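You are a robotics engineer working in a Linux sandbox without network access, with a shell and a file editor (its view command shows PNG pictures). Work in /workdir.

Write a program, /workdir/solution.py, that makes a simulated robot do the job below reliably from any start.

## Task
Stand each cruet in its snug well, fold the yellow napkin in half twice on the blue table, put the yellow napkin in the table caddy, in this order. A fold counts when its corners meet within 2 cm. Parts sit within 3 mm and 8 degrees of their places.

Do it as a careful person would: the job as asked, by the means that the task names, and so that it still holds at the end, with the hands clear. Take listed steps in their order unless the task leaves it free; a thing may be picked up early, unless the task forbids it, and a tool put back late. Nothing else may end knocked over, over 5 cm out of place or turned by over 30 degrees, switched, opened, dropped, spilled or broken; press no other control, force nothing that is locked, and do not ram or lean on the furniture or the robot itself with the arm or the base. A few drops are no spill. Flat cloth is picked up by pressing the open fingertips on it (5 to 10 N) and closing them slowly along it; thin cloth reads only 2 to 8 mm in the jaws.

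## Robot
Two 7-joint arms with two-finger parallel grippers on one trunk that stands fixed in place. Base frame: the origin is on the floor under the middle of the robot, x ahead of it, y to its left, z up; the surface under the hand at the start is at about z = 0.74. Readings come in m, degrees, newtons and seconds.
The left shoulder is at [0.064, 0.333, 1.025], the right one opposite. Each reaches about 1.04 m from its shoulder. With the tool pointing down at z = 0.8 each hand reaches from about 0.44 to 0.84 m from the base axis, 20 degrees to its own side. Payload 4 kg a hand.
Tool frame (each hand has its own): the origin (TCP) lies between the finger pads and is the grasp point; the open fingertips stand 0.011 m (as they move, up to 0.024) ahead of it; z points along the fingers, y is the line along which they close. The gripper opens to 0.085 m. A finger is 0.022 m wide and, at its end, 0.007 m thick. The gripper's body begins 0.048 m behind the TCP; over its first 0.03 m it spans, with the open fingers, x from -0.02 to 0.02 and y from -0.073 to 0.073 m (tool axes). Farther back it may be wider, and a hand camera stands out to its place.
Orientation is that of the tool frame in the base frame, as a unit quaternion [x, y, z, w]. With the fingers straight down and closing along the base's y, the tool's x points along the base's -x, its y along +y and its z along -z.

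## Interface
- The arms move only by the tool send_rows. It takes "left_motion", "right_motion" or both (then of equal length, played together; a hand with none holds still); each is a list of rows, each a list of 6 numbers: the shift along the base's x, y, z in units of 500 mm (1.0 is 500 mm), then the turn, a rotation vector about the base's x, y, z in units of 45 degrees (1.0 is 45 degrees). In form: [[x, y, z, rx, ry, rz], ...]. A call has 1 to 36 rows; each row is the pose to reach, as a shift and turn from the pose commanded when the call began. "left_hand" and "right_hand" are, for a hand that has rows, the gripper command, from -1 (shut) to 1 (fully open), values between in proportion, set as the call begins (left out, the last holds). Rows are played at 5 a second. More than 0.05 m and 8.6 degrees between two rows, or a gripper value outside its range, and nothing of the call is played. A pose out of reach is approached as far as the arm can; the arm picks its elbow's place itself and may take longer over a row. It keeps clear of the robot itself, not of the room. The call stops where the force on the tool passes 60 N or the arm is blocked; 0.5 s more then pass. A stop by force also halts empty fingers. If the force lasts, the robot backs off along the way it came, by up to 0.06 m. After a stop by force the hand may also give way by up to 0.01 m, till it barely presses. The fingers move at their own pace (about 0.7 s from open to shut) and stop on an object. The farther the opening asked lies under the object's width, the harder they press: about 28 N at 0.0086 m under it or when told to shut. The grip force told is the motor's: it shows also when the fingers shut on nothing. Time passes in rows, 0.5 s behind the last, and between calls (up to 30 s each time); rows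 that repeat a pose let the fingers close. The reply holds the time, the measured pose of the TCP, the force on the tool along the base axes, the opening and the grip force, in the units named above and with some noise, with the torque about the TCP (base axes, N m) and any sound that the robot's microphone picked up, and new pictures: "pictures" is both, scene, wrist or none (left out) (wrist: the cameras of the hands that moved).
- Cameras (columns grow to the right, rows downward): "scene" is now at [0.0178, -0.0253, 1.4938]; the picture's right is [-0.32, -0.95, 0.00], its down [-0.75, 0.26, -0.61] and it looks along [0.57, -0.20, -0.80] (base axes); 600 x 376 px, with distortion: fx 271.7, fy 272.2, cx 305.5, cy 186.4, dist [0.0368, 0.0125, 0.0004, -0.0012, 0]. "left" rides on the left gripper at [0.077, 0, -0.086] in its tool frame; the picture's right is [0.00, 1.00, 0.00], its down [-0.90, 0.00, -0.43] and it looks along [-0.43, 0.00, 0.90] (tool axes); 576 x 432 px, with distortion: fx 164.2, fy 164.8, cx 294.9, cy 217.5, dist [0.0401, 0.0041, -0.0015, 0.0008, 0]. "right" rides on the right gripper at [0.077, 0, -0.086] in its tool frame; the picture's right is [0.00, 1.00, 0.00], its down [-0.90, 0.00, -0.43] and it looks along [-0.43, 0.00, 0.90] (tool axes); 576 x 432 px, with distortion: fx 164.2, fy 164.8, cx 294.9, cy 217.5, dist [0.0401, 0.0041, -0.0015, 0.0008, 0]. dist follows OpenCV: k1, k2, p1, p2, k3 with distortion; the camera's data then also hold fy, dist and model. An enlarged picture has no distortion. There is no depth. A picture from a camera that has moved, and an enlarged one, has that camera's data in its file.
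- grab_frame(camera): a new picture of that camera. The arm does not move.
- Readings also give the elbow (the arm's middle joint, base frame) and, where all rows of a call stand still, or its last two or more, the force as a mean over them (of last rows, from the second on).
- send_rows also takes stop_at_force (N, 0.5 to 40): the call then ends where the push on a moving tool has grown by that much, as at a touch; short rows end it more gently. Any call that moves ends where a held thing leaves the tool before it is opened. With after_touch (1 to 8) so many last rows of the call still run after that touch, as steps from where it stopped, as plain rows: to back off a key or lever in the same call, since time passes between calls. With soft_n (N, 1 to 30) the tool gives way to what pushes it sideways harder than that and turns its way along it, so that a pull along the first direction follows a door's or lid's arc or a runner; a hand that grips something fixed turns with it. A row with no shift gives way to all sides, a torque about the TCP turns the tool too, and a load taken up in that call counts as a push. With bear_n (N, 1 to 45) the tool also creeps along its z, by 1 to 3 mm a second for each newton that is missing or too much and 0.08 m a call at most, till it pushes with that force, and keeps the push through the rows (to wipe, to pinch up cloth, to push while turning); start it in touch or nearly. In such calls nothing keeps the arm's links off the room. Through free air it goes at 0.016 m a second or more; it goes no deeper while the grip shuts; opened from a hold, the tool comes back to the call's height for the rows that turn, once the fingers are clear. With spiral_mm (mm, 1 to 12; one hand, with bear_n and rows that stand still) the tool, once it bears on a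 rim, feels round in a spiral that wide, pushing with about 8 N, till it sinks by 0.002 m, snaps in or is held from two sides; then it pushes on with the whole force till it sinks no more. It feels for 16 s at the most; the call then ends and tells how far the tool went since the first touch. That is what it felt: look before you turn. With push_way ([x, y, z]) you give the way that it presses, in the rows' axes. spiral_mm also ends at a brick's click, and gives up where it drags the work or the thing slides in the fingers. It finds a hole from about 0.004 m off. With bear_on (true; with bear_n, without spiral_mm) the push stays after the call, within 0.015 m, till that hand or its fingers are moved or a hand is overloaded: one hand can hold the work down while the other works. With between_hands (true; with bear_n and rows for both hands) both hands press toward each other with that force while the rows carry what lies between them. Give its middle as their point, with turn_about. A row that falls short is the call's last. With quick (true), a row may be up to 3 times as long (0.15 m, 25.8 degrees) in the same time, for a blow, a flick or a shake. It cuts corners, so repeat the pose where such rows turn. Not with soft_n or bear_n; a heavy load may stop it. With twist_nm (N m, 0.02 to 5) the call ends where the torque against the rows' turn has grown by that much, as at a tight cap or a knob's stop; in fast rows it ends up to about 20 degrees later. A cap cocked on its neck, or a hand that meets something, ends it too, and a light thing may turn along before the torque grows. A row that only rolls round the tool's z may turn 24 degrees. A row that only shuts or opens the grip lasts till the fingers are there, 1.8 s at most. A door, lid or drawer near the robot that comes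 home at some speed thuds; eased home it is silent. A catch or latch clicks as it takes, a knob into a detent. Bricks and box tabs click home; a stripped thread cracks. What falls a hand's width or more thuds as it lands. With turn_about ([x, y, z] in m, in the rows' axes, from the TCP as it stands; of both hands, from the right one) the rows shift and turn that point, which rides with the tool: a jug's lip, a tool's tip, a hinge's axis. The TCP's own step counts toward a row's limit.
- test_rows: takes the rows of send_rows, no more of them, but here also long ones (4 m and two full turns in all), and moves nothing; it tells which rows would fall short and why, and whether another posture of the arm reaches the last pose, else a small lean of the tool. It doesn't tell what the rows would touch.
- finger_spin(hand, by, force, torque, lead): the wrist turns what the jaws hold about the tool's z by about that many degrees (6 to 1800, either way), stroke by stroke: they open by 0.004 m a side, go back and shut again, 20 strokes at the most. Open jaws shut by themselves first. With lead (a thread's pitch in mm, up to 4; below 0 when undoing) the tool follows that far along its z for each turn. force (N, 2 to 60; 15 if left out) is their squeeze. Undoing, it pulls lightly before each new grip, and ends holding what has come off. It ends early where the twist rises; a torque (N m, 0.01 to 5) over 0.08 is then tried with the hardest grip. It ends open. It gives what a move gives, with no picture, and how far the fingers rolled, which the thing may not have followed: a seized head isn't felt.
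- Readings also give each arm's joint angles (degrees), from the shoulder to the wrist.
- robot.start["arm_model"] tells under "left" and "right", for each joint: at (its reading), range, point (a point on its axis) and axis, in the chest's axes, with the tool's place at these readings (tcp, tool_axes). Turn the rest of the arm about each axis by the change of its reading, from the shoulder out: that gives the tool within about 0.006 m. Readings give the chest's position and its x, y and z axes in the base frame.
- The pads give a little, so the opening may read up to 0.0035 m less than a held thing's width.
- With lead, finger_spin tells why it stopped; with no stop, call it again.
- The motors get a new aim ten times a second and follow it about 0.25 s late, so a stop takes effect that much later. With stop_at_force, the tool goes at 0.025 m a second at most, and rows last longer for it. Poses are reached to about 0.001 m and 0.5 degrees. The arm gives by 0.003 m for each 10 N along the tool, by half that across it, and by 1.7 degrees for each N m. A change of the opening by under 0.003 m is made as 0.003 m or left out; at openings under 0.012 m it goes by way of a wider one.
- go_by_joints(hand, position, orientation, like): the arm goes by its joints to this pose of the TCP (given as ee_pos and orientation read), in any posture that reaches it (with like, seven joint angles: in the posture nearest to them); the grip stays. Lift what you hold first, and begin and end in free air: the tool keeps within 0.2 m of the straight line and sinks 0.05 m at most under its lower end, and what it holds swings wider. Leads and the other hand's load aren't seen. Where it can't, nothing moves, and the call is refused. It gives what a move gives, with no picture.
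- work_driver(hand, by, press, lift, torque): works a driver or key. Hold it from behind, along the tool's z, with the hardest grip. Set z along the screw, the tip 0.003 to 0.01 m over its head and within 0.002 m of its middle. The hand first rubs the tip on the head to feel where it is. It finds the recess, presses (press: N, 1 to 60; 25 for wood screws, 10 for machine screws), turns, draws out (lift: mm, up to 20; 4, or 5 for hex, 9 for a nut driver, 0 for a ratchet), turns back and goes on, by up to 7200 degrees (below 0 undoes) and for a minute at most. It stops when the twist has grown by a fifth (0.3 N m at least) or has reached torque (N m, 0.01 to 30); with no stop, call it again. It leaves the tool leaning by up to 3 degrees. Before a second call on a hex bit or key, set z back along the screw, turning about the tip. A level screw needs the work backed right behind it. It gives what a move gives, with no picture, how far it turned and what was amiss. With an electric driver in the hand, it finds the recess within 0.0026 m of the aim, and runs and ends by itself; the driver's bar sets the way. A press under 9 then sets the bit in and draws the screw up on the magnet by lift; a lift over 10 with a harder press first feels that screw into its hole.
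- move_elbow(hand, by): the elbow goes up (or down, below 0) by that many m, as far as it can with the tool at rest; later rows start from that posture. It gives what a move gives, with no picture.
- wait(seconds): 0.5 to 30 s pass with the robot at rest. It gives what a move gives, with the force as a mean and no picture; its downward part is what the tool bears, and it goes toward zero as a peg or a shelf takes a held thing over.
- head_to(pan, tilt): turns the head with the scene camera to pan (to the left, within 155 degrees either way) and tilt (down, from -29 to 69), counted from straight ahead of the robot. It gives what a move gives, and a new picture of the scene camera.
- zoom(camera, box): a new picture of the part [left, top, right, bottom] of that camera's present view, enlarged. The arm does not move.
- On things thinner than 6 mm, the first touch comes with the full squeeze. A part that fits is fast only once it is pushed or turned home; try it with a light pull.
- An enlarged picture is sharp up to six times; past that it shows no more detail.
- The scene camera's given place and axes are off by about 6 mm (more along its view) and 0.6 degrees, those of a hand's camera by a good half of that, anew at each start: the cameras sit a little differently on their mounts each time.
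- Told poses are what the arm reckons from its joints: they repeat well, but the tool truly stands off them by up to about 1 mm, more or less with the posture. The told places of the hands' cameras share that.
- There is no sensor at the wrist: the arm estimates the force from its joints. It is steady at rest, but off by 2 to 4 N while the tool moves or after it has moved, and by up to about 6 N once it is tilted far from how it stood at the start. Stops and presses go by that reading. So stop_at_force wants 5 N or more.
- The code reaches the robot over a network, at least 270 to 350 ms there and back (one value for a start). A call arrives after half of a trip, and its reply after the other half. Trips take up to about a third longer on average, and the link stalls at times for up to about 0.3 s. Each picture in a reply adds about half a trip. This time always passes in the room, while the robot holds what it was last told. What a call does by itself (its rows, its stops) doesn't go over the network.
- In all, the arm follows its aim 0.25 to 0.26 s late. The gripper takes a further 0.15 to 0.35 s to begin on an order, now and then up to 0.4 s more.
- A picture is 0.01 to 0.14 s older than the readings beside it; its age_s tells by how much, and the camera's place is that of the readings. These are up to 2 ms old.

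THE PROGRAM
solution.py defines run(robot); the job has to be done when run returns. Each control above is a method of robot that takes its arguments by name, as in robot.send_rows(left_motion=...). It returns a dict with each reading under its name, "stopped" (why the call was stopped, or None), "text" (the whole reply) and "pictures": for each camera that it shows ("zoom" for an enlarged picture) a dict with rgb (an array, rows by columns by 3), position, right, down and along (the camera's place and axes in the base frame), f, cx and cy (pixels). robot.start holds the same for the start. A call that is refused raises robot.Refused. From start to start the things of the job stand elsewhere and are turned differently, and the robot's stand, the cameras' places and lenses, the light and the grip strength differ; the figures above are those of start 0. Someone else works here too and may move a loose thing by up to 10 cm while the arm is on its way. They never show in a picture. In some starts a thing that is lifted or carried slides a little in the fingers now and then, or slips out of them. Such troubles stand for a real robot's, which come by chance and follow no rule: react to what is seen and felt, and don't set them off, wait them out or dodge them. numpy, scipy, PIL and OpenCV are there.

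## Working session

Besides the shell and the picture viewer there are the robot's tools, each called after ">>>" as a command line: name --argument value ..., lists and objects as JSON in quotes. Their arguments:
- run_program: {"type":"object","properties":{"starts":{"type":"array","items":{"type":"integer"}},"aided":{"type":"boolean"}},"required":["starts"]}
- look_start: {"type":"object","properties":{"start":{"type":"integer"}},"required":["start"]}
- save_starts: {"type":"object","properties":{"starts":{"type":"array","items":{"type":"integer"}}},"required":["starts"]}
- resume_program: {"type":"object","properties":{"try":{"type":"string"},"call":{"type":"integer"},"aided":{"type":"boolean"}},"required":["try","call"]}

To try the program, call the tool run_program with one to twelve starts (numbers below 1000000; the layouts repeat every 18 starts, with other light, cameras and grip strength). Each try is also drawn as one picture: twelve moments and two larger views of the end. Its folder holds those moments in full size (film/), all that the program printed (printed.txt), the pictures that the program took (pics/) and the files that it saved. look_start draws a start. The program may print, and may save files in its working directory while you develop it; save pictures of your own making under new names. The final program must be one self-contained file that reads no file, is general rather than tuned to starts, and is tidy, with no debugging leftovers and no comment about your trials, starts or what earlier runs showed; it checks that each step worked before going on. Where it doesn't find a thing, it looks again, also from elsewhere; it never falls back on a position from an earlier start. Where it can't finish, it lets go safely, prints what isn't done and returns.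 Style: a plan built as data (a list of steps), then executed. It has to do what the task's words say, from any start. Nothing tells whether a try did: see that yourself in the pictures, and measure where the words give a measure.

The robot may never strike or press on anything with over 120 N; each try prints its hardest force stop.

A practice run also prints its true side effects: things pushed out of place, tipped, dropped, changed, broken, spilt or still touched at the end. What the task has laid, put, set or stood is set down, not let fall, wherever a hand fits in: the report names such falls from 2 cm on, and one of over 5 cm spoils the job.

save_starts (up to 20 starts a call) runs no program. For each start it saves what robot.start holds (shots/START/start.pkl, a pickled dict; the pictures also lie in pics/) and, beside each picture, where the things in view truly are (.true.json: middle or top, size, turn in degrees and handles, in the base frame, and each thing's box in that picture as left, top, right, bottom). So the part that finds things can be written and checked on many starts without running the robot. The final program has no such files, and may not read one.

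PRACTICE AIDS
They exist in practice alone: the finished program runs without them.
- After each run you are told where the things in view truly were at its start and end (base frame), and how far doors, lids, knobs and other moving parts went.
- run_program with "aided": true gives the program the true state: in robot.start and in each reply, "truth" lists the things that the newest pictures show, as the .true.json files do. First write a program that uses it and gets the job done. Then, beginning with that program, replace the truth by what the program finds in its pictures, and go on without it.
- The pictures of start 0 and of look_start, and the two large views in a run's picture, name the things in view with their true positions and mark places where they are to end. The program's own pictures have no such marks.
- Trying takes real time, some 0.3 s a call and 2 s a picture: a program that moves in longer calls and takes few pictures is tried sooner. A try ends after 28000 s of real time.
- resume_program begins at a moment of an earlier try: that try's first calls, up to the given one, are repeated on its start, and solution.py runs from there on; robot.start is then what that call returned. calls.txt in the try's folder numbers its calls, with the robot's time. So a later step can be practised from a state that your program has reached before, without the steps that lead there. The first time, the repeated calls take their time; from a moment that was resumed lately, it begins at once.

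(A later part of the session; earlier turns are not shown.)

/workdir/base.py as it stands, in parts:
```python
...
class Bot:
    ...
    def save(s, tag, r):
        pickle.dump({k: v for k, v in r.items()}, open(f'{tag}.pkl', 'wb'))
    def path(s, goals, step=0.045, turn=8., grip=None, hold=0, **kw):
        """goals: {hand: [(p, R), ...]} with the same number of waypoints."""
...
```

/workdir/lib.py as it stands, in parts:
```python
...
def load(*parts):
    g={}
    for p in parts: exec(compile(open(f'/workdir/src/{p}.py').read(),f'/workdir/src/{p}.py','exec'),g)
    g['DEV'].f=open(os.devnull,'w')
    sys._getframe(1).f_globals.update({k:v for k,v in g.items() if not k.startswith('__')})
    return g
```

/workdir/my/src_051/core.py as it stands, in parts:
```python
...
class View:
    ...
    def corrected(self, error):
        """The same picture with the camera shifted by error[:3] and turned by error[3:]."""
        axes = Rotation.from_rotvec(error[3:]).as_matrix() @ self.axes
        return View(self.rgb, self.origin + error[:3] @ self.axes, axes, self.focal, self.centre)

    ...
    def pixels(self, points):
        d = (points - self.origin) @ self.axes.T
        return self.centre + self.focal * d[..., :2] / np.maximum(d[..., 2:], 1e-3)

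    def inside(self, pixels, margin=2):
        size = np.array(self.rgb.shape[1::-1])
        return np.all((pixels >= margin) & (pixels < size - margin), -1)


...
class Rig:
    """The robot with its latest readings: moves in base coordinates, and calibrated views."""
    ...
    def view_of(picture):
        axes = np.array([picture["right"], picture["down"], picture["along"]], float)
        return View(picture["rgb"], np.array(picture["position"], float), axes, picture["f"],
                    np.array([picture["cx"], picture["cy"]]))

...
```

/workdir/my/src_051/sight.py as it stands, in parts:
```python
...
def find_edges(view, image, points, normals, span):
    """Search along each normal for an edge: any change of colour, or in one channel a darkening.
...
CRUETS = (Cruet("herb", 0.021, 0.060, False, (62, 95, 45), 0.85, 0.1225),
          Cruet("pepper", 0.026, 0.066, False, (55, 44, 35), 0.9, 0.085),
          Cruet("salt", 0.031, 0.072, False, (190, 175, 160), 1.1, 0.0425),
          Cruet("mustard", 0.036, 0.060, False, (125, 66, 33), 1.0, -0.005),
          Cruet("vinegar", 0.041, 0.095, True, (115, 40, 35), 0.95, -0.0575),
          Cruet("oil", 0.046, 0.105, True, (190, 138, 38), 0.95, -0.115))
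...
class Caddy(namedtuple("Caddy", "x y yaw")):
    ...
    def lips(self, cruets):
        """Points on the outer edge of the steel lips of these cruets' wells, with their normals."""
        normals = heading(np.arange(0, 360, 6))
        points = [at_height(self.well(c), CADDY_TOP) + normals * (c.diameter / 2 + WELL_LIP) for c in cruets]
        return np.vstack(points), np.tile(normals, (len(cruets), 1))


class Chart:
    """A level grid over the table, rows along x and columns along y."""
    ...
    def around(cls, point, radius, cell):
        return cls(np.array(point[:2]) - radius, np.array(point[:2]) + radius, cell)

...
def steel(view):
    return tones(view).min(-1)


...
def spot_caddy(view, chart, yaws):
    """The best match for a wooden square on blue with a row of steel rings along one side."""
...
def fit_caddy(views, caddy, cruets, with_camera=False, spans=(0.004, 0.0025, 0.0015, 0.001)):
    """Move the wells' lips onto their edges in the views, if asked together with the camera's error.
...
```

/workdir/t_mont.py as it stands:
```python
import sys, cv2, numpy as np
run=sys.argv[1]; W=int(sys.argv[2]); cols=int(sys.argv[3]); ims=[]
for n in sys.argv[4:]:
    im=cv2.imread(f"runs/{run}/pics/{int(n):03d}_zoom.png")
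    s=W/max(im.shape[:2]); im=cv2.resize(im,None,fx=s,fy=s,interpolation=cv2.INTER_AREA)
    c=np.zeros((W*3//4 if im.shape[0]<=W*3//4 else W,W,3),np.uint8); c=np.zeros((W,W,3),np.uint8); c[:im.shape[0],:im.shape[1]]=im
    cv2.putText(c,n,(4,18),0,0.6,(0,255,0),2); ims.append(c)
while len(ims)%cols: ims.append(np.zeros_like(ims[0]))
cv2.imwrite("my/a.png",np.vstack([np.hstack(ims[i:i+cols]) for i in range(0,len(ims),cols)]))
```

View /workdir/my/a.png

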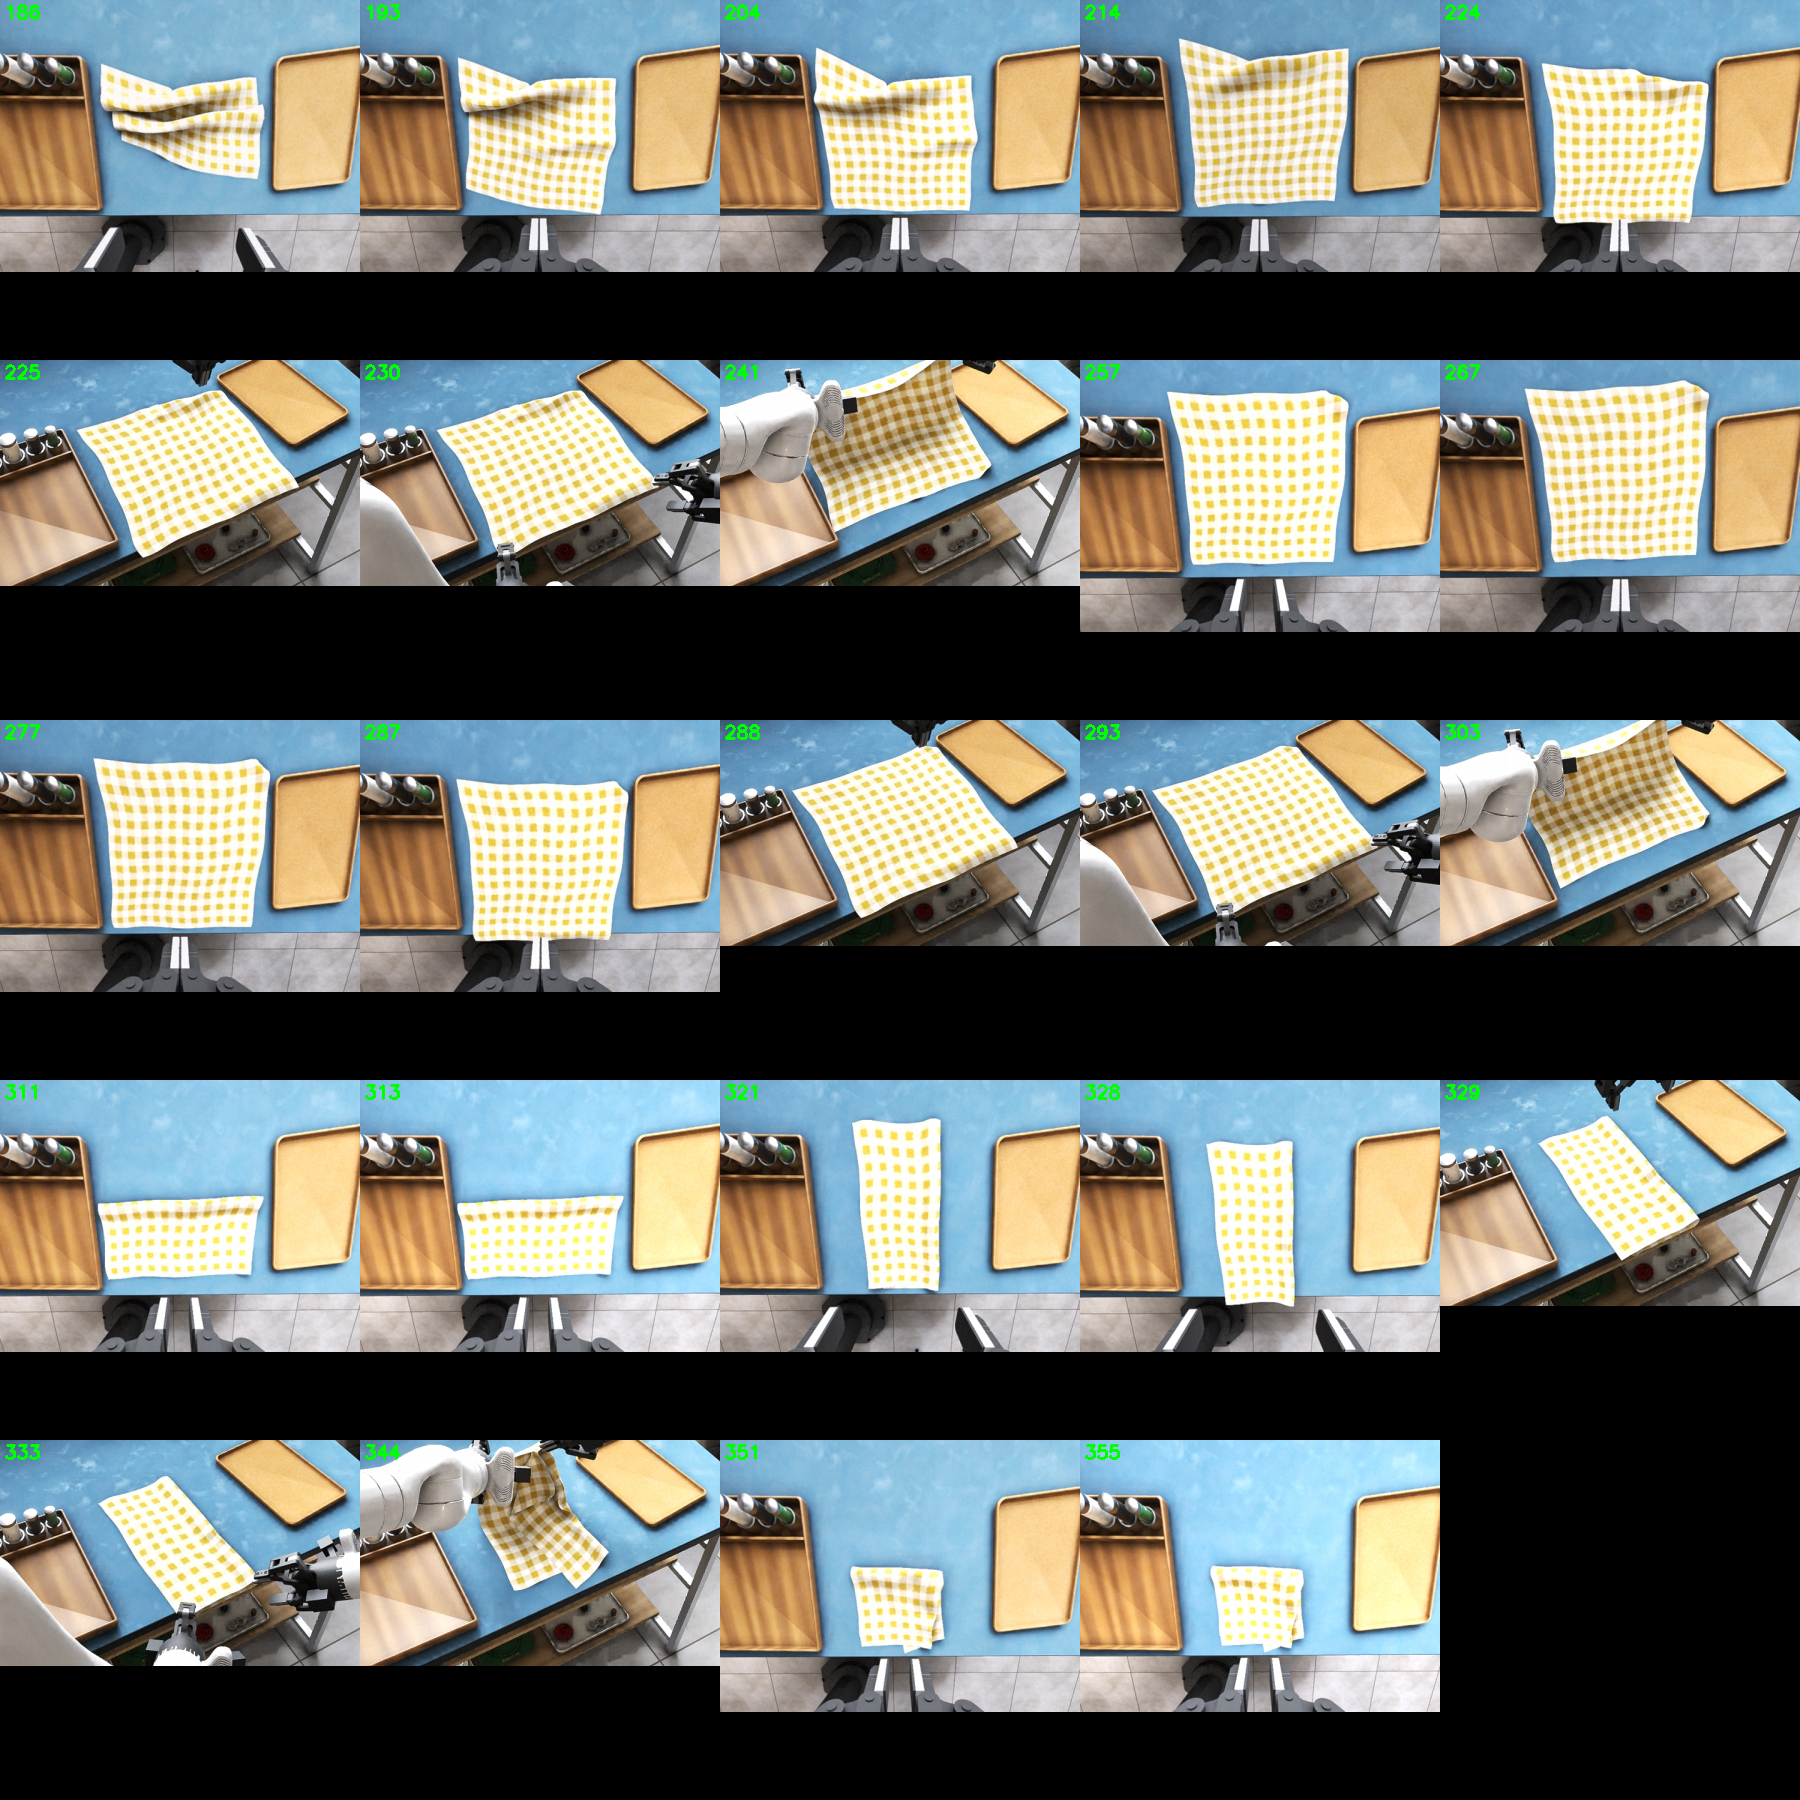

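```bash
cd /workdir; cat > t_c462.py <<'E'
from PIL import Image
import numpy as np
d='runs/051_start462/pics/'
items=[(204,(.55,.15,.85,.45)),(214,(.58,.08,.88,.38)),(224,(.58,.18,.88,.48)),(257,(.58,.0,.88,.3)),(225,(.45,.0,.75,.35)),(241,(.58,.3,.88,.65)),(303,(.58,.28,.88,.63)),(311,(.55,.55,.85,.85)),(321,(.45,.6,.75,.9)),(333,(.55,.45,.85,.8)),(344,(.15,.0,.6,.7)),(351,(.3,.42,.7,.85))]
W=450
out=Image.new('RGB',(W*4,340*3))
for i,(n,b) in enumerate(items):
    im=Image.open(d+f'{n:03d}_zoom.png').convert('RGB'); w,h=im.size
    c=im.crop((int(b[0]*w),int(b[1]*h),int(b[2]*w),int(b[3]*h))).resize((W,340),Image.LANCZOS)
    out.paste(c,(i%4*W,i//4*340))
out.save('my/b.png')
E
python t_c462.py; cat runs/051_start465/printed.txt; grep -n "def measure_wells" -A45 src/cruets.py | head -80
```

```text
find the caddy and its wells: the views of the wells do not agree
find the caddy and its wells: the views of the wells do not agree
stand cruet 1 of 6 in its well: the herb cruet has shifted in the fingers
Done: the cruets stand in their wells and the folded napkin lies in the caddy.
112:def measure_wells(job):
113-    """Look at the wells from four sides, for the caddy's place and the right camera's true mounting."""
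114-    find_caddy(job)
115-    job.rig.camera_errors["right"] = np.zeros(6)
116-    views = [view_wells(job, *way) for way in ((45, 100, 0.28), (58, 180, 0.36), (45, 260, 0.28), (40, 180, 0.28))]
117-    chart, yaws = Chart.around(job.caddy, 0.25, 0.002), job.caddy.yaw + np.arange(-6, 7, 1.5)
118-    guesses = [spot_caddy(view, chart, yaws)[0] for view in views]
119-    fits = [fit_caddy(views, guess, CRUETS, True, (0.006, 0.005, 0.005, 0.003, 0.002, 0.001)) for guess in guesses]
120-    caddy, error, share = max(fits, key=lambda fit: fit[2])
121-    DEV.log("calibrated", caddy, error * 1000, share)  #dbg
122-    if share < 0.65:
123-        raise Failure("the views of the wells do not agree")
124-    job.caddy, job.rig.camera_errors["right"] = caddy, error
125-
126-
127-def track_caddy(job, view, cruet):
128-    """Bring the caddy's place up to date from a close view; tells whether the cruet's well was seen."""
129-    for wide in (False, True):
130-        guess = job.caddy
131-        if wide:
132-            guess, _ = spot_caddy(view, Chart.around(guess, 0.3, 0.002), guess.yaw + np.arange(-20, 21, 1.5))
133-        caddy = fit_caddy([view], guess, CRUETS)[0]
134-        caddy, _, share = fit_caddy([view], caddy, [cruet], spans=(0.001,))
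135-        DEV.log("track", wide, np.array(caddy) - job.caddy, share)  #dbg
136-        if share > 0.5:
137-            job.caddy = caddy
138-            return True
139-    return False
140-
141-
142-def ground_under(views, cruet, foot):
143-    """The height of what a cruet stands on: the blue table, or else a tray."""
144-    ring = at_height(foot, TABLE_Z) + heading(np.arange(0, 360, 15)) * (cruet.diameter / 2 + 0.003)
145-    blue = np.mean([blueness(sample(view.rgb, view.pixels(ring)[None])) > 0.05 for view in views])
146-    return TABLE_Z if blue > 0.25 else TRAY_FLOOR
147-
148-
149-def standing_matches(views, cruet, chart, ground=None):
150-    """Where the views show the cruet standing on the table or a tray, or else at a given height."""
151-    for score, stance in spot_cruet(views, cruet, chart, ground or TABLE_Z + 0.004):
152-        foot = at_height(stance.foot, ground or ground_under(views, cruet, stance.foot))
153-        stance, share = fit_cruet(views, cruet, Stance(foot, UP), (0.003, 0.003, 0.0002), 0.02)
154-        score /= cruet.clarity
155-        if share > 0.55 and (score > 0.82 or score > 0.68 and not wrong_colour(views, cruet, stance)):
156-            yield Match(score, cruet, stance)
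157-
```

View /workdir/my/b.png

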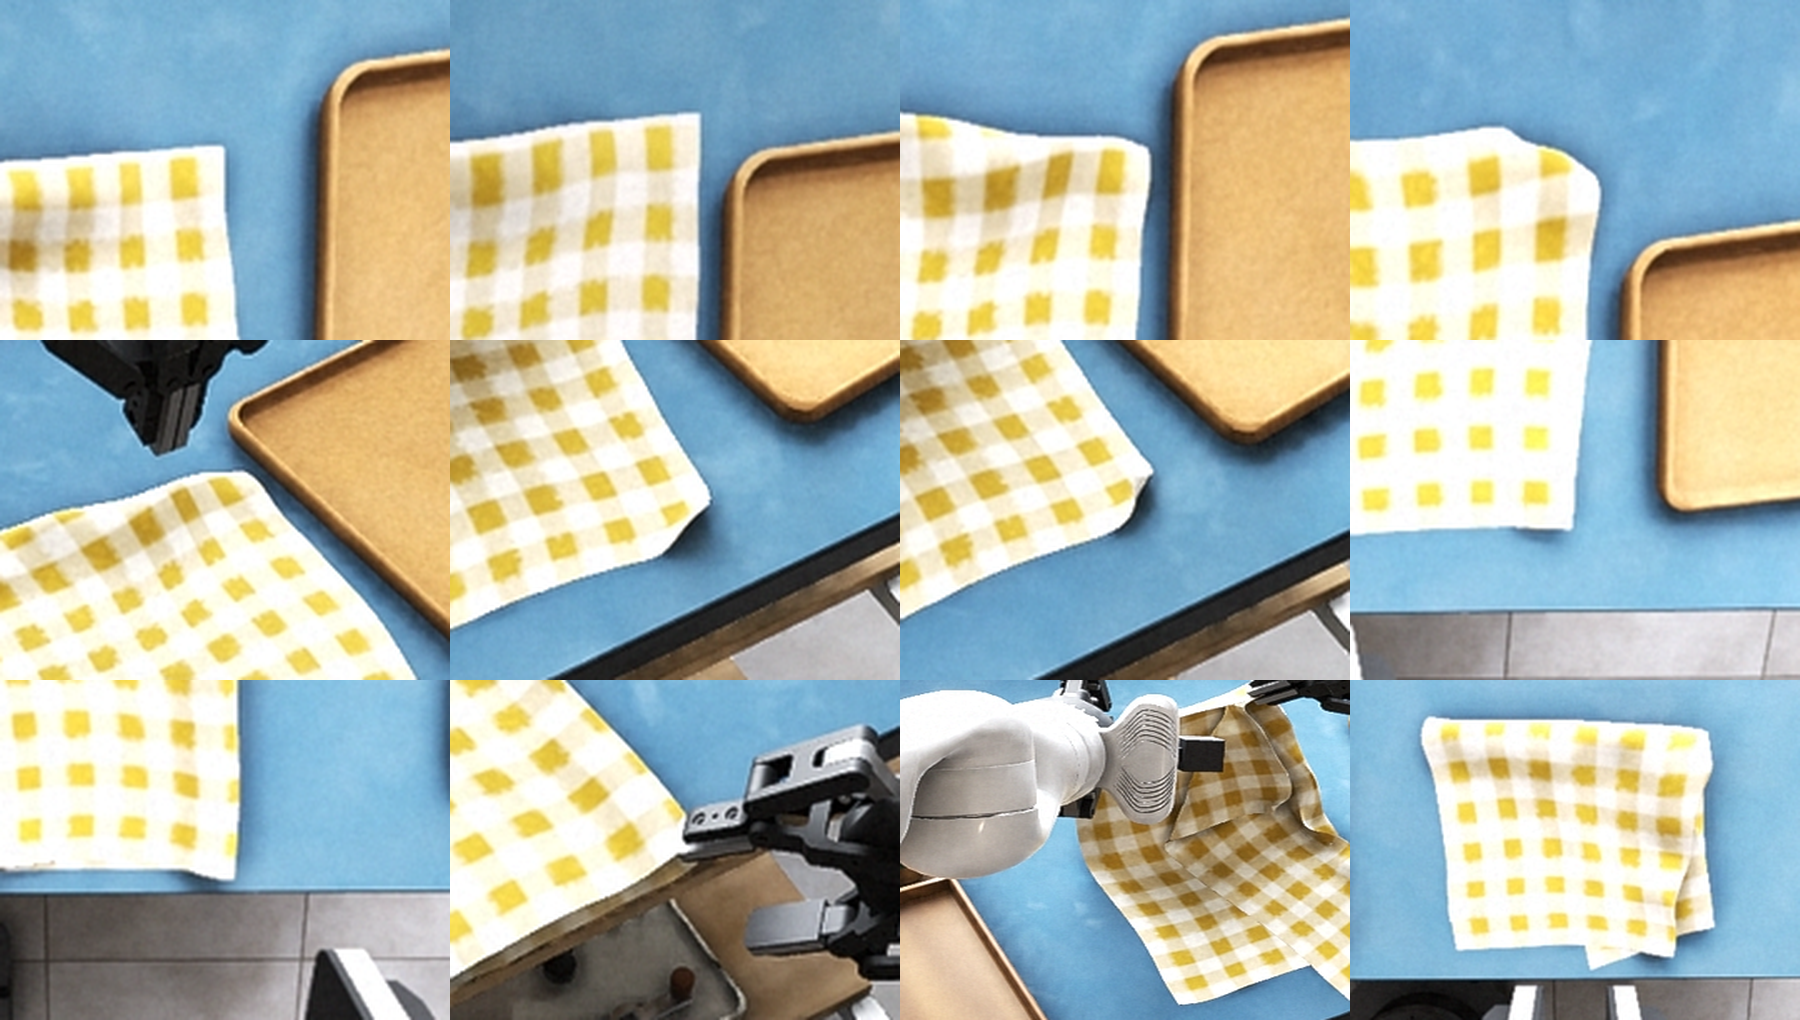

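```bash
cd /workdir; ls runs/051_start465/pics | grep png | head -32 | tr '\n' ' '; head -48 runs/051_start465/calls.txt | tr '\n' ';'; echo; cat lib.py | head -60; grep -ln "fit_caddy" t_*.py; sed -n 60,112p src/cruets.py; grep -n "def fit_caddy" -A45 src/*.py | cut -d- -f3- | head -70
```

```text
000_left.png 000_right.png 000_scene.png 005_scene.png 006_zoom.png 007_scene.png 008_zoom.png 009_zoom.png 013_zoom.png 017_zoom.png 021_zoom.png 026_zoom.png 031_zoom.png 035_zoom.png 039_zoom.png 043_zoom.png 048_zoom.png 052_zoom.png 056_zoom.png 059_zoom.png 063_zoom.png 068_zoom.png 072_zoom.png 075_zoom.png 077_zoom.png 080_zoom.png 084_zoom.png 086_zoom.png 088_zoom.png 090_zoom.png 093_zoom.png 095_zoom.png 1 9.2 s go_by_joints;2 17.1 s go_by_joints;3 18.9 s head_to;4 19.4 s zoom;5 21.2 s head_to;6 21.8 s zoom;7 22.4 s zoom;8 31.5 s go_by_joints;9 33.0 s send_rows;10 33.3 s zoom;11 34.6 s send_rows;12 37.3 s send_rows;13 37.7 s zoom;14 47.5 s go_by_joints;15 49.0 s send_rows;16 49.4 s zoom;17 50.6 s send_rows;18 64.9 s go_by_joints;19 66.7 s send_rows;20 67.0 s zoom;21 70.9 s send_rows;22 77.4 s go_by_joints;23 77.7 s zoom;24 85.7 s go_by_joints;25 87.2 s send_rows;26 87.5 s zoom;27 88.9 s send_rows;28 91.7 s send_rows;29 92.0 s zoom;30 101.8 s go_by_joints;31 103.2 s send_rows;32 103.6 s zoom;33 104.8 s send_rows;34 119.1 s go_by_joints;35 120.7 s send_rows;36 121.1 s zoom;37 125.2 s send_rows;38 133.0 s go_by_joints;39 133.4 s zoom;40 141.4 s go_by_joints;41 142.8 s send_rows;42 143.2 s zoom;43 144.7 s send_rows;44 147.4 s send_rows;45 147.8 s zoom;46 157.6 s go_by_joints;47 159.1 s send_rows;48 159.4 s zoom;
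import sys,glob,os
def load(*parts):
    g={}
    for p in parts: exec(compile(open(f'/workdir/src/{p}.py').read(),f'/workdir/src/{p}.py','exec'),g)
    g['DEV'].f=open(os.devnull,'w')
    sys._getframe(1).f_globals.update({k:v for k,v in g.items() if not k.startswith('__')})
    return g
t_edge.py
t_trk.py
t_trk2.py
t_wel.py


def view_table(job):
    """The head camera's picture of the whole table, with both arms out of the way."""
    park(job, *HANDS)
    DEV.tag = "table"  #dbg
    return job.rig.look("scene", at_height(job.table.mean(0), TABLE_Z), norm(job.table - job.table.mean(0)).max())


def table_views(job):
    """Pictures in which to look for a thing: the head camera's, then the right hand's from above the table."""
    yield view_table(job)
    for spot in job.spots(0.25):
        job.rig.swing("right", viewpoint(spot, 0.42, job.rig.arms["right"].bearing(spot), 25))
        yield job.rig.look("right", spot, 0.35)


def find_table(job):
    park(job, *HANDS)
    for pan in (0, -45, 45):
        job.rig.turn_head(heading(pan) * 0.7 + UP * TABLE_Z)
        DEV.tag = "room"  #dbg
        job.table = spot_table(job.rig.look("scene", heading(pan) * 0.7 + UP * TABLE_Z, 2.0))
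        if job.table is not None:
            job.rig.turn_head(at_height(job.table.mean(0), TABLE_Z) * [0.82, 1, 1])
            outline_now = spot_table(view_table(job))
            job.table = job.table if outline_now is None else outline_now
            return
    raise Failure("no blue table is in sight")


def find_caddy(job):
    """Find the caddy roughly; a closer measurement of it is kept unless it has moved since."""
    yaws = np.arange(0, 360, 3) if job.caddy is None else job.caddy.yaw + np.arange(-45, 46, 2)
    for view in table_views(job):
        caddy, score = spot_caddy(view, Chart(job.table.min(0) - 0.1, job.table.max(0) + 0.1, 0.003), yaws)
        DEV.log("caddy", caddy, score)  #dbg
        if score > 0.7:
            break
    else:
        raise Failure("the caddy is not in sight")
    if job.caddy is None or norm(caddy.point(0, WELL_ROW, 0) - job.caddy.point(0, WELL_ROW, 0)) > 0.025:
        job.caddy = caddy


def view_wells(job, tilt, roll, distance):
    middle = job.caddy.point(0, WELL_ROW, CADDY_TOP)
    job.rig.swing("right", viewpoint(middle, distance, job.rig.arms["right"].bearing(middle), tilt, roll))
    DEV.tag = "wells"  #dbg
    return job.rig.look("right", middle, 0.17)


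def measure_wells(job):
src/sight.py:353:def fit_caddy(views, caddy, cruets, with_camera=False, spans=(0.004, 0.0025, 0.0015, 0.001)):
    """Move the wells' lips onto their edges in the views, if asked together with the camera's error.

    Returns the caddy, that error and the share of the edges matched in the worst view.
    """
    images = [steel(view) for view in views]
    start = x = np.r_[caddy, np.zeros(6)]
    spread = np.r_[0.01, 0.01, 3.0, np.array([0.002] * 3 + [0.003] * 3) * (1 if with_camera else 1e-4)]
    for span in spans:
        points, normals = Caddy(*x[:3]).lips(cruets)
        found = [find_edges(view.corrected(x[3:]), image, points, normals, span) for view, image in zip(views, images)]

        def by_view(x):
            lips = Caddy(*x[:3]).lips(cruets)[0]
            return [((view.corrected(x[3:]).pixels(lips) - pixels) * squares).sum(1)[clear]
                    for view, (pixels, squares, clear) in zip(views, found)]
        x = settle(lambda x: np.concatenate(by_view(x)), x, start, spread)
    shares = [np.sum(np.abs(d) < 0.0005) / max(view.inside(view.pixels(points)).sum(), 40)
              for view, d in zip(views, by_view(x))]
    return Caddy(*x[:3]), x[3:], float(min(shares))


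def spot_table(view):
    """The corners of the blue rectangle at the height of the table, the two near ones first; or None."""
    chart = Chart((0.1, -1.3), (1.5, 1.3), 0.005)
    rgb, seen = chart.draw(view, TABLE_Z)
    blue = np.where(seen, ndimage.median_filter(blueness(rgb), 3), 0)
    blue = ndimage.binary_opening(blue > max(0.05, 0.5 * np.percentile(blue, 96)), iterations=2)
    points = chart.xy[blue & largest(grown(blue, 0.045 / chart.cell), blue.astype(float))]
    if len(points) * chart.cell ** 2 < 0.15:
        return None
    steps, edges = np.arange(0, 1.5, 0.002), []
    for yaw in np.arange(-40, 40, 0.5):
        before, at, behind = np.searchsorted(np.sort(points @ toward(yaw)), steps + np.c_[[-0.015, 0, 0.015]])
        rise = behind - 3 * at + 2 * before
        edges.append((rise.max(), yaw, steps[rise.argmax()]))
    _, yaw, near = max(edges)
    axes = toward(yaw + np.array([0, 90]))
    (_, right), (far, left) = np.percentile(points[points @ axes[0] > near] @ axes.T, (0.1, 99.9), 0)
    return np.float32([(near, left), (near, right), (far, right), (far, left)] @ axes)
```

```bash
cd /workdir; cat t_wel.py | head -50; python t_mont.py 051_start465 400 5 9 13 17 21 26 31 35 39 43 48 52 56 59 63 68
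```

```text
from lib import *
import time
g=load('core','dev','sight','seen','cruets')
seen=set(); part=int(sys.argv[1]); k=0
for d in sorted(glob.glob('runs/*'))[::-1]:
    n=d.split('start')[1]; fs=sorted(glob.glob(f'{d}/v*_wells.pkl'))[:4]
    if n in seen or len(fs)<4 or not glob.glob(f'{d}/v*room.pkl'): continue
    seen.add(n); k+=1
    if k%2!=part: continue
    views=[load_view(f,False) for f in fs]
    tr=[[t for t in v.d['truth'] if t['name']=='table caddy'] for v in views]
    tr=[Caddy(*t[0]['centre'][:2],t[0]['yaw']) if t else None for t in tr]
    hv=load_view(sorted(glob.glob(f'{d}/v*table.pkl'))[1]); T=tr[-1] or tr[0]
    head,hs=spot_caddy(hv,Chart.around(T,0.35,0.003),np.round(T.yaw/3)*3+np.arange(-6,7,3))
    out=[];t0=time.time();fits=[]
    for v in views:
        c,s=spot_caddy(v,Chart.around(head,0.2,0.002),head.yaw+np.arange(-6,7,1.5))
        fits.append(fit_caddy(views,c,CRUETS,True,(0.006,0.005,0.005,0.003,0.002,0.001)))
    cad,err,share=max(fits,key=lambda f:f[2])
    print(d[5:],[round(f[2],2) for f in fits],'fit',round(1000*norm(cad.point(0,WELL_ROW,0)-T.point(0,WELL_ROW,0)),1),round(share,2),(err*1000).round().astype(int),flush=True)
```

View /workdir/my/a.png

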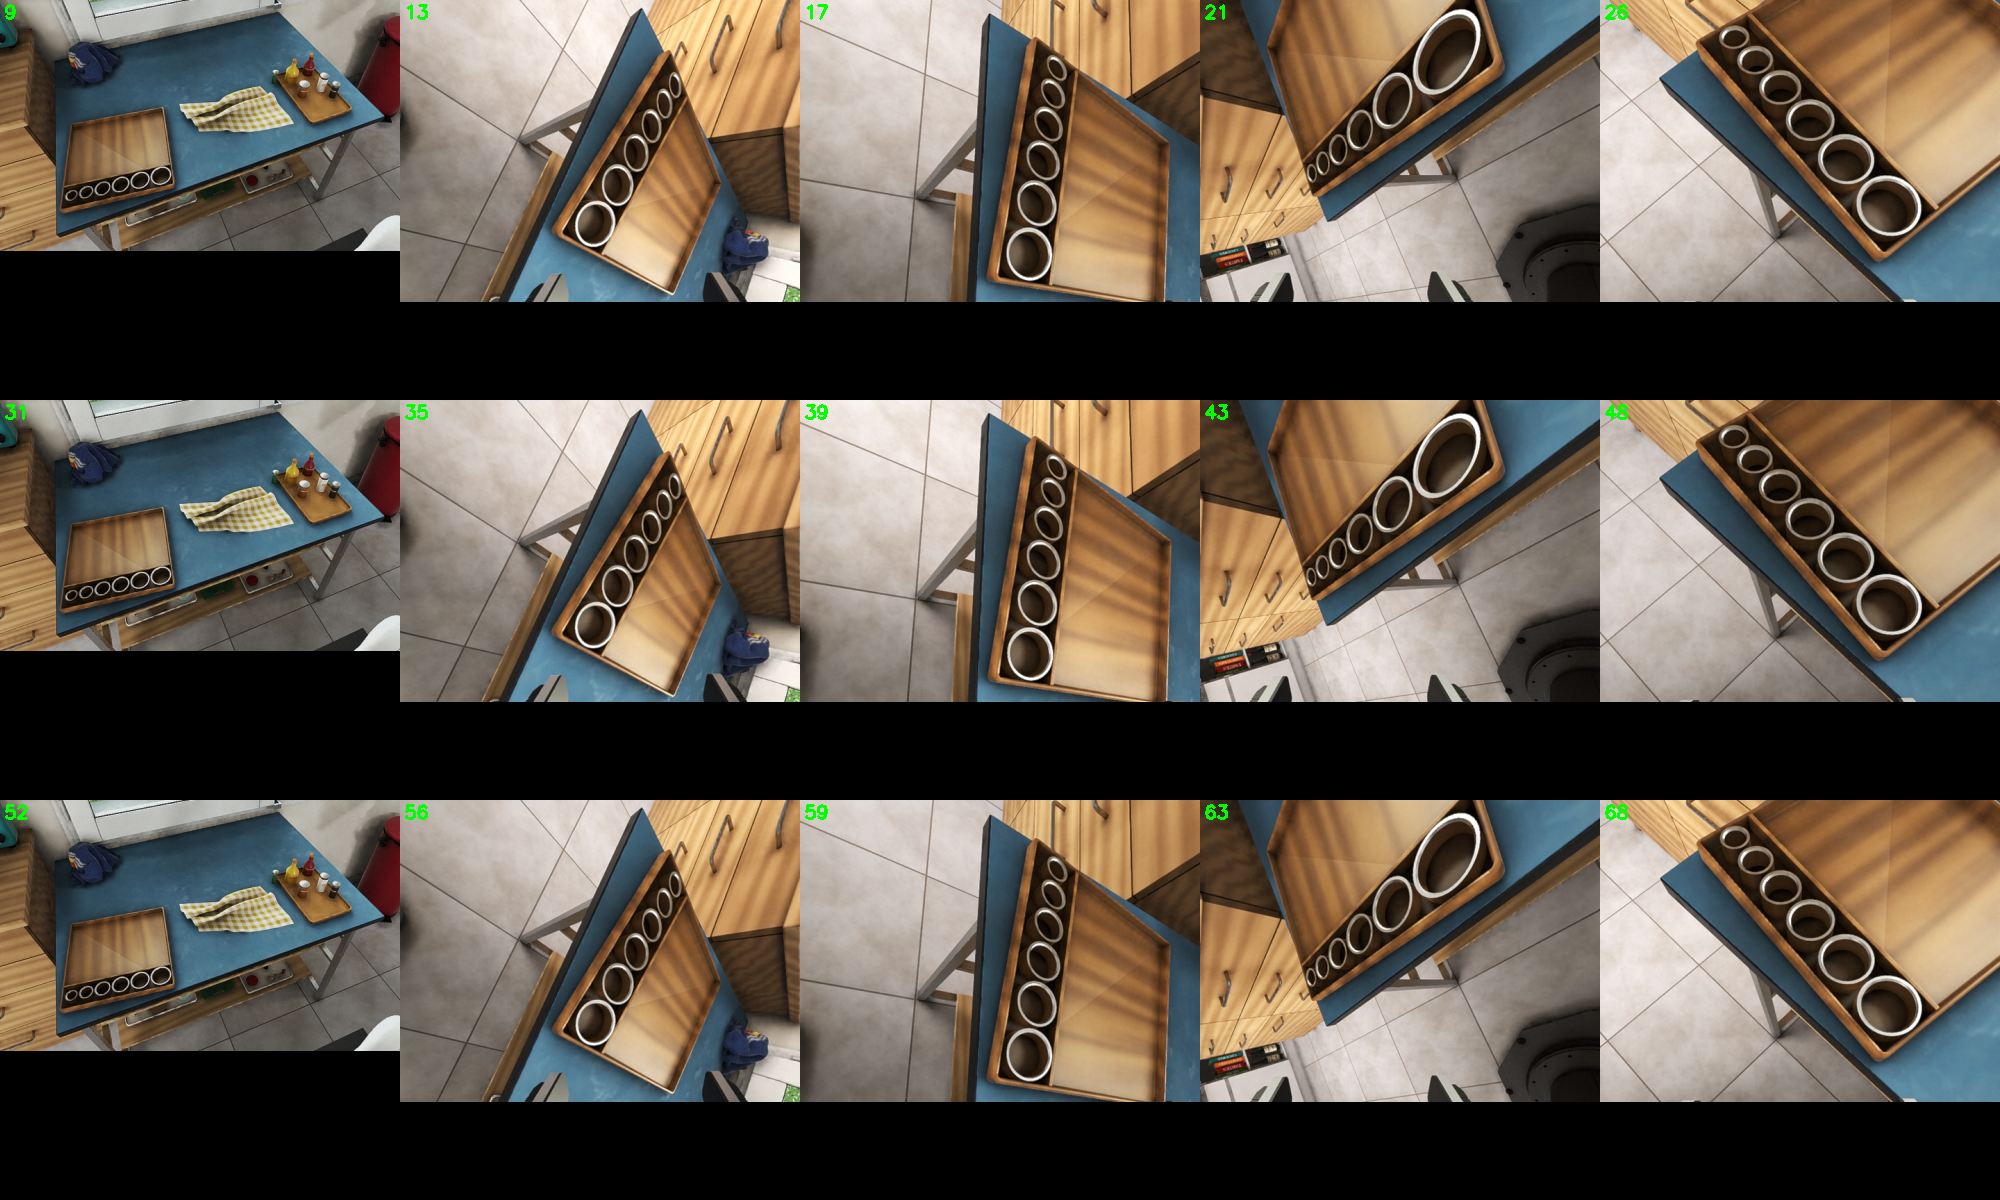

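```bash
cd /workdir; cat runs/051_start465/pics/021_zoom.json | head -c 1200; echo; grep -n "^class View" -A62 src/*.py | cut -d- -f3- | head -90; grep -n "def look" -A32 src/core.py; grep -n "def swing" -A42 src/core.py
```

```text
{"position": [0.3527, -0.0436, 0.9651], "right": [-0.3682, -0.6172, -0.6953], "down": [-0.9235, 0.3294, 0.1966], "along": [0.1078, 0.7145, -0.6913], "f": 273.0, "cx": 231.5, "cy": 334.6, "age_s": 0.033}
src/core.py:94:class View:
    """An enlarged, distortion-free picture with its pinhole camera."""

    def __init__(self, rgb, origin, axes, focal, centre):
        self.rgb, self.origin, self.axes, self.focal, self.centre = rgb, origin, axes, focal, centre

    def corrected(self, error):
        """The same picture with the camera shifted by error[:3] and turned by error[3:]."""
        axes = Rotation.from_rotvec(error[3:]).as_matrix() @ self.axes
        return View(self.rgb, self.origin + error[:3] @ self.axes, axes, self.focal, self.centre)

    def within(self, pose):
        """The same picture with its camera given in the frame of a pose."""
        back = pose[1].inv()
        return View(self.rgb, back.apply(self.origin - pose[0]), back.apply(self.axes), self.focal, self.centre)

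    def coarse(self, point, cell):
        """The picture shrunk until a pixel is at least `cell` wide at the distance of `point`."""
        scale = min(1.0, norm(point - self.origin) / self.focal / cell)
        rgb = cv2.resize(self.rgb, None, fx=scale, fy=scale, interpolation=cv2.INTER_AREA)
        return View(rgb, self.origin, self.axes, self.focal * scale, (self.centre + 0.5) * scale - 0.5)

    def pixels(self, points):
        d = (points - self.origin) @ self.axes.T
        return self.centre + self.focal * d[..., :2] / np.maximum(d[..., 2:], 1e-3)

    def inside(self, pixels, margin=2):
        size = np.array(self.rgb.shape[1::-1])
        return np.all((pixels >= margin) & (pixels < size - margin), -1)


def sample(image, pixels):
    """Values of an image at a two-dimensional array of pixel places."""
    return cv2.remap(image, pixels.astype(np.float32), None, cv2.INTER_LINEAR, borderMode=cv2.BORDER_REPLICATE)


# ---------------------------------------------------------------- the robot

class Arm:
    """Kinematics of one arm, from the robot's own model of it."""

    def __init__(self, start, hand):
        model, chest = start["arm_model"][hand], np.array(start["chest position"])
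        self.side = 1 if hand == "left" else -1
        self.home = np.radians(model["at"])
        self.limits = np.array(model["range"])
        self.points = np.array(model["point"]) + chest
        self.axes = unit(np.array(model["axis"]))
        self.tcp = np.array(model["tcp"]) + chest
        self.frame = Rotation.from_matrix(np.array(model["tool_axes"]).T).as_matrix()
        self.shoulder = self.points[1]

    def bearing(self, point):
        return angle_of(point - self.shoulder)

    def stretch(self, pose):
        """Distance of the wrist from the shoulder at this pose."""
        return norm(pose[0] - pose[1].apply(UP * WRIST_TO_TCP) - self.shoulder)

    def forward(self, joints):
        turn, shift, points, axes = np.eye(3), np.zeros(3), [], []
        for point, axis, change in zip(self.points, self.axes, joints - self.home):
            points.append(turn @ point + shift)
307:    def look(self, name, point, radius):
308-        """An enlarged picture of what lies within `radius` of a point."""
309-        whole = self.camera(name)
310-        size = np.array(whole.rgb.shape[1::-1])
311-        corners = whole.pixels(point + radius * np.vstack([heading(np.arange(0, 360, 45)), UP * 0.5]))
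312-        low, high = corners.min(0), corners.max(0)
313-        half = size / 2 * np.clip(((high - low) / size).max(), 1 / 6, 1)
314-        middle = np.clip((low + high) / 2, half, size - half)
315-        box = np.r_[middle - half, middle + half].round().astype(int).tolist()
316-        picture = self.call("zoom", camera=name, box=box)["pictures"]["zoom"]
317-        return self.view_of(picture).corrected(self.camera_errors[name])
280:    def swing(self, hand, pose):
281-        """Rise into free air, go by the joints to above the pose, if need be in two legs, and come down."""
282-        if self.pose(hand)[0][2] < FREE_Z - 0.02:
283-            self.move(hand, raised(self.pose(hand), FREE_Z), hold=0)
284-        above = raised(pose, FREE_Z)
285-        if not self.by_joints(hand, above) and self.arms[hand].solve(above) is not None:
286-            self.by_joints(hand, (at_height((self.pose(hand)[0] + above[0]) / 2, 1.02), tool(yaw_of(above[1]), 25)))
287-            self.by_joints(hand, above)
288-        if not self.arrived(hand, pose):
289-            self.move(hand, above, pose)
290-        return self.arrived(hand, pose, 0.02)
291-
292-    def turn_head(self, point):
293-        sight = point - self.lenses["scene"].origin
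294-        tilt = float(np.degrees(np.arctan2(-sight[2], norm(sight[:2]))))
295-        reply = self.call("head_to", pan=angle_of(sight), tilt=min(tilt, 68.0))
296-        self.lenses["scene"] = self.view_of(reply["pictures"]["scene"])
297-
298-    def camera(self, name):
299-        """The whole view of a camera from where it is now, without a picture."""
300-        lens = self.lenses[name]
301-        if name not in HANDS:
302-            return lens
303-        (p0, r0), (p, r) = self.start_poses[name], self.pose(name)
304-        turn = r * r0.inv()
305-        return View(lens.rgb, p + turn.apply(lens.origin - p0), turn.apply(lens.axes), lens.focal, lens.centre)
306-
307-    def look(self, name, point, radius):
308-        """An enlarged picture of what lies within `radius` of a point."""
309-        whole = self.camera(name)
310-        size = np.array(whole.rgb.shape[1::-1])
311-        corners = whole.pixels(point + radius * np.vstack([heading(np.arange(0, 360, 45)), UP * 0.5]))
312-        low, high = corners.min(0), corners.max(0)
313-        half = size / 2 * np.clip(((high - low) / size).max(), 1 / 6, 1)
314-        middle = np.clip((low + high) / 2, half, size - half)
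315-        box = np.r_[middle - half, middle + half].round().astype(int).tolist()
316-        picture = self.call("zoom", camera=name, box=box)["pictures"]["zoom"]
317-        return self.view_of(picture).corrected(self.camera_errors[name])
```

```bash
cd /workdir; cat > t_wel2.py <<'E'
from lib import *
import json, re
from PIL import Image
g=load('core','dev','sight','seen','cruets')
def pv(f):
    j=json.load(open(f[:-4]+'.json')); rgb=np.array(Image.open(f).convert('RGB'))
    j['rgb']=rgb
    return Rig.view_of(j) if isinstance(Rig.__dict__['view_of'],staticmethod) else Rig.view_of(None,j)
def shares(views,cad,err,tol=0.0005):
    pts,nor=cad.lips(CRUETS); out=[]
    for v in views:
        c=v.corrected(err); px,sq,cl=find_edges(c,steel(v),pts,nor,0.001)
        d=((c.pixels(pts)-px)*sq).sum(1)[cl]
        out.append(round(float(np.sum(np.abs(d)<tol)/max(v.inside(v.pixels(pts)).sum(),40)),2))
    return out
def one(d,ns):
    fs=[f'{d}/pics/{n:03d}_zoom.png' for n in ns]
    hv=pv(fs[0]); views=[pv(f) for f in fs[1:]]
    head,hs=spot_caddy(hv,Chart((0.3,-0.9),(1.1,0.5),0.003),np.arange(0,360,3))
    fits=[]
    for v in views:
        c,s=spot_caddy(v,Chart.around(head,0.25,0.002),head.yaw+np.arange(-6,7,1.5))
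        fits.append(fit_caddy(views,c,CRUETS,True,(0.006,0.005,0.005,0.003,0.002,0.001)))
    cad,err,share=max(fits,key=lambda f:f[2])
    print(d[5:],ns[0],round(hs,2),[round(f[2],2) for f in fits],np.round(cad,4),shares(views,cad,err),(err*1000).round().astype(int),flush=True)
if __name__=='__main__':
  if sys.argv[1]=='465':
    for ns in ((9,13,17,21,26),(31,35,39,43,48),(52,56,59,63,68)): one('runs/051_start465',ns)
  else:
    ds=sorted(glob.glob('runs/048_*')+glob.glob('runs/051_*'))[int(sys.argv[1])::2]
    for d in ds:
        ns=sorted(int(os.path.basename(f)[:3]) for f in glob.glob(d+'/pics/*_zoom.png'))
        try: one(d,ns[2:7])
        except Exception as e: print(d,e)
E
grep -n "def view_of" -B1 -A6 src/core.py; nproc; time python t_wel2.py 465 2>&1 | tail
```

```text
205-    @staticmethod
206:    def view_of(picture):
207-        axes = np.array([picture["right"], picture["down"], picture["along"]], float)
208-        return View(picture["rgb"], np.array(picture["position"], float), axes, picture["f"],
209-                    np.array([picture["cx"], picture["cy"]]))
210-
211-    def call(self, name, **arguments):
212-        reply = getattr(self.robot, name)(**arguments)
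2
051_start465 9 1.94 [0.55, 0.54, 0.45, 0.58] [ 0.6165  0.0766 82.3268] [0.96, 0.99, 0.53, 0.96] [ 0 -3  3  5 -6 -9]
051_start465 31 1.94 [0.59, 0.55, 0.44, 0.61] [ 0.6168  0.0769 82.4871] [0.92, 1.0, 0.57, 0.91] [ 1 -4  3  7 -7 -6]
051_start465 52 1.94 [0.6, 0.63, 0.47, 0.61] [ 0.6168  0.0773 82.534 ] [0.93, 1.0, 0.61, 0.9] [ 0 -3  3  4 -9 -5]
real	0m19.786s
user	0m26.773s
sys	0m0.612s
```

```bash
cd /workdir; export OMP_NUM_THREADS=1 OPENBLAS_NUM_THREADS=1; (python t_wel2.py 0 > my/w0.txt 2>&1 &) ; python t_wel2.py 1 > my/w1.txt 2>&1; sleep 5; sort my/w0.txt my/w1.txt | head -30
```

```text
048_start442 9 1.79 [0.93, 0.92, 0.91, 0.92] [  0.6218  -0.0025 264.9895] [0.92, 0.96, 0.94, 0.96] [ -1  -1  -2   1  10 -13]
048_start443 9 1.7 [0.21, 0.34, 0.25, 0.98] [  0.6186  -0.0429 182.9521] [0.99, 1.0, 0.98, 0.99] [ -2  -2 -11  -5  -6   4]
048_start444 9 1.66 [0.91, 0.92, 0.91, 0.92] [  0.6118  -0.0157 268.3556] [0.91, 0.97, 0.95, 0.95] [  1   1  -1  -2   0 -10]
048_start445 9 1.88 [0.97, 0.98, 0.97, 0.97] [  0.6816   0.0603 184.3424] [0.97, 1.0, 0.99, 1.0] [ 4 -1 -4 -5  2 -1]
048_start446 9 1.85 [0.94, 0.93, 0.93, 0.93] [  0.6754   0.0187 260.7222] [0.94, 0.97, 0.95, 0.96] [ 0  1  2 -3 -2  2]
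048_start447 9 1.79 [0.96, 0.96, 0.97, 0.95] [ 0.612   0.0774 81.9376] [0.96, 0.98, 0.99, 0.98] [ 1 -1  2 -2 -1 -8]
048_start448 9 1.84 [0.92, 0.91, 0.93, 0.92] [  0.676    0.0599 265.9529] [0.93, 0.96, 0.93, 0.93] [  2   3   5 -13  -1   3]
048_start449 9 1.59 [0.92, 0.91, 0.91, 0.91] [  0.6201  -0.0377 271.9578] [0.9, 0.98, 0.91, 0.96] [-2  1  5 -3  2 -3]
048_start450 9 1.89 [0.91, 0.91, 0.91, 0.91] [  0.6107   0.0287 268.4824] [0.91, 0.97, 0.95, 0.94] [-1  5 -6 -4  1 -4]
048_start451 9 1.89 [0.93, 0.94, 0.93, 0.94] [ 0.6853  0.0476 -0.6048] [0.97, 0.94, 0.95, 0.97] [ 1 -1  1 -7  3 -9]
048_start452 9 1.73 [0.94, 0.93, 0.94, 0.94] [  0.6112  -0.043  271.5608] [0.94, 0.96, 0.99, 0.97] [ -2   1  -8  -9  -3 -11]
048_start453 9 2.04 [0.89, 0.9, 0.91, 0.91] [ 0.6565 -0.0337 11.9011] [0.91, 0.98, 0.91, 0.98] [ 2  2  0 -6  1 -4]
051_start457 9 1.82 [0.82, 0.86, 0.39, 0.86] [0.6972 0.0607 8.2115] [0.94, 0.85, 0.91, 0.95] [ 2 -1 -8 -1  4 -2]
051_start458 9 1.84 [0.91, 0.91, 0.9, 0.91] [  0.6635   0.0559 270.9881] [0.9, 0.95, 0.94, 0.95] [ 0  4  2 -7  2 -3]
051_start459 9 1.93 [0.92, 0.91, 0.91, 0.91] [  0.667    0.0863 268.0596] [0.92, 0.94, 0.96, 0.93] [ 5  1  0 -5  3  5]
051_start460 9 1.54 [0.94, 0.94, 0.93, 0.95] [  0.6254  -0.003  264.9826] [0.95, 0.97, 0.96, 0.95] [  2  -1  -3   9   1 -15]
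051_start461 9 1.77 [0.98, 0.98, 0.98, 0.97] [  0.6195  -0.0436 182.9107] [0.99, 0.99, 0.96, 1.0] [ 3 -2  0  6  1  7]
051_start462 9 1.77 [0.93, 0.93, 0.94, 0.93] [  0.6129  -0.0151 268.3632] [0.94, 0.98, 0.97, 0.96] [ 0 -1  0 -3  1 -8]
051_start463 9 1.73 [0.99, 0.99, 0.99, 0.99] [  0.681    0.0595 184.3966] [0.99, 1.0, 0.98, 0.99] [ 1 -1 -9  1 -2  0]
051_start464 9 2.08 [0.23, 0.91, 0.89, 0.91] [  0.6762   0.0203 259.5516] [0.9, 0.95, 0.92, 0.96] [  6  -2  -7  15  10 -19]
051_start465 9 1.94 [0.55, 0.54, 0.45, 0.58] [ 0.6165  0.0766 82.3268] [0.96, 0.99, 0.53, 0.96] [ 0 -3  3  5 -6 -9]
051_start466 9 1.84 [0.91, 0.92, 0.91, 0.92] [  0.6757   0.0596 265.7149] [0.9, 0.95, 0.95, 0.95] [ 1  3 -2  2  4 -7]
051_start468 9 1.74 [0.94, 0.94, 0.94, 0.94] [  0.6119   0.0281 268.4373] [0.95, 0.97, 0.96, 0.94] [ 2  3 -8 -3 -2  1]
```

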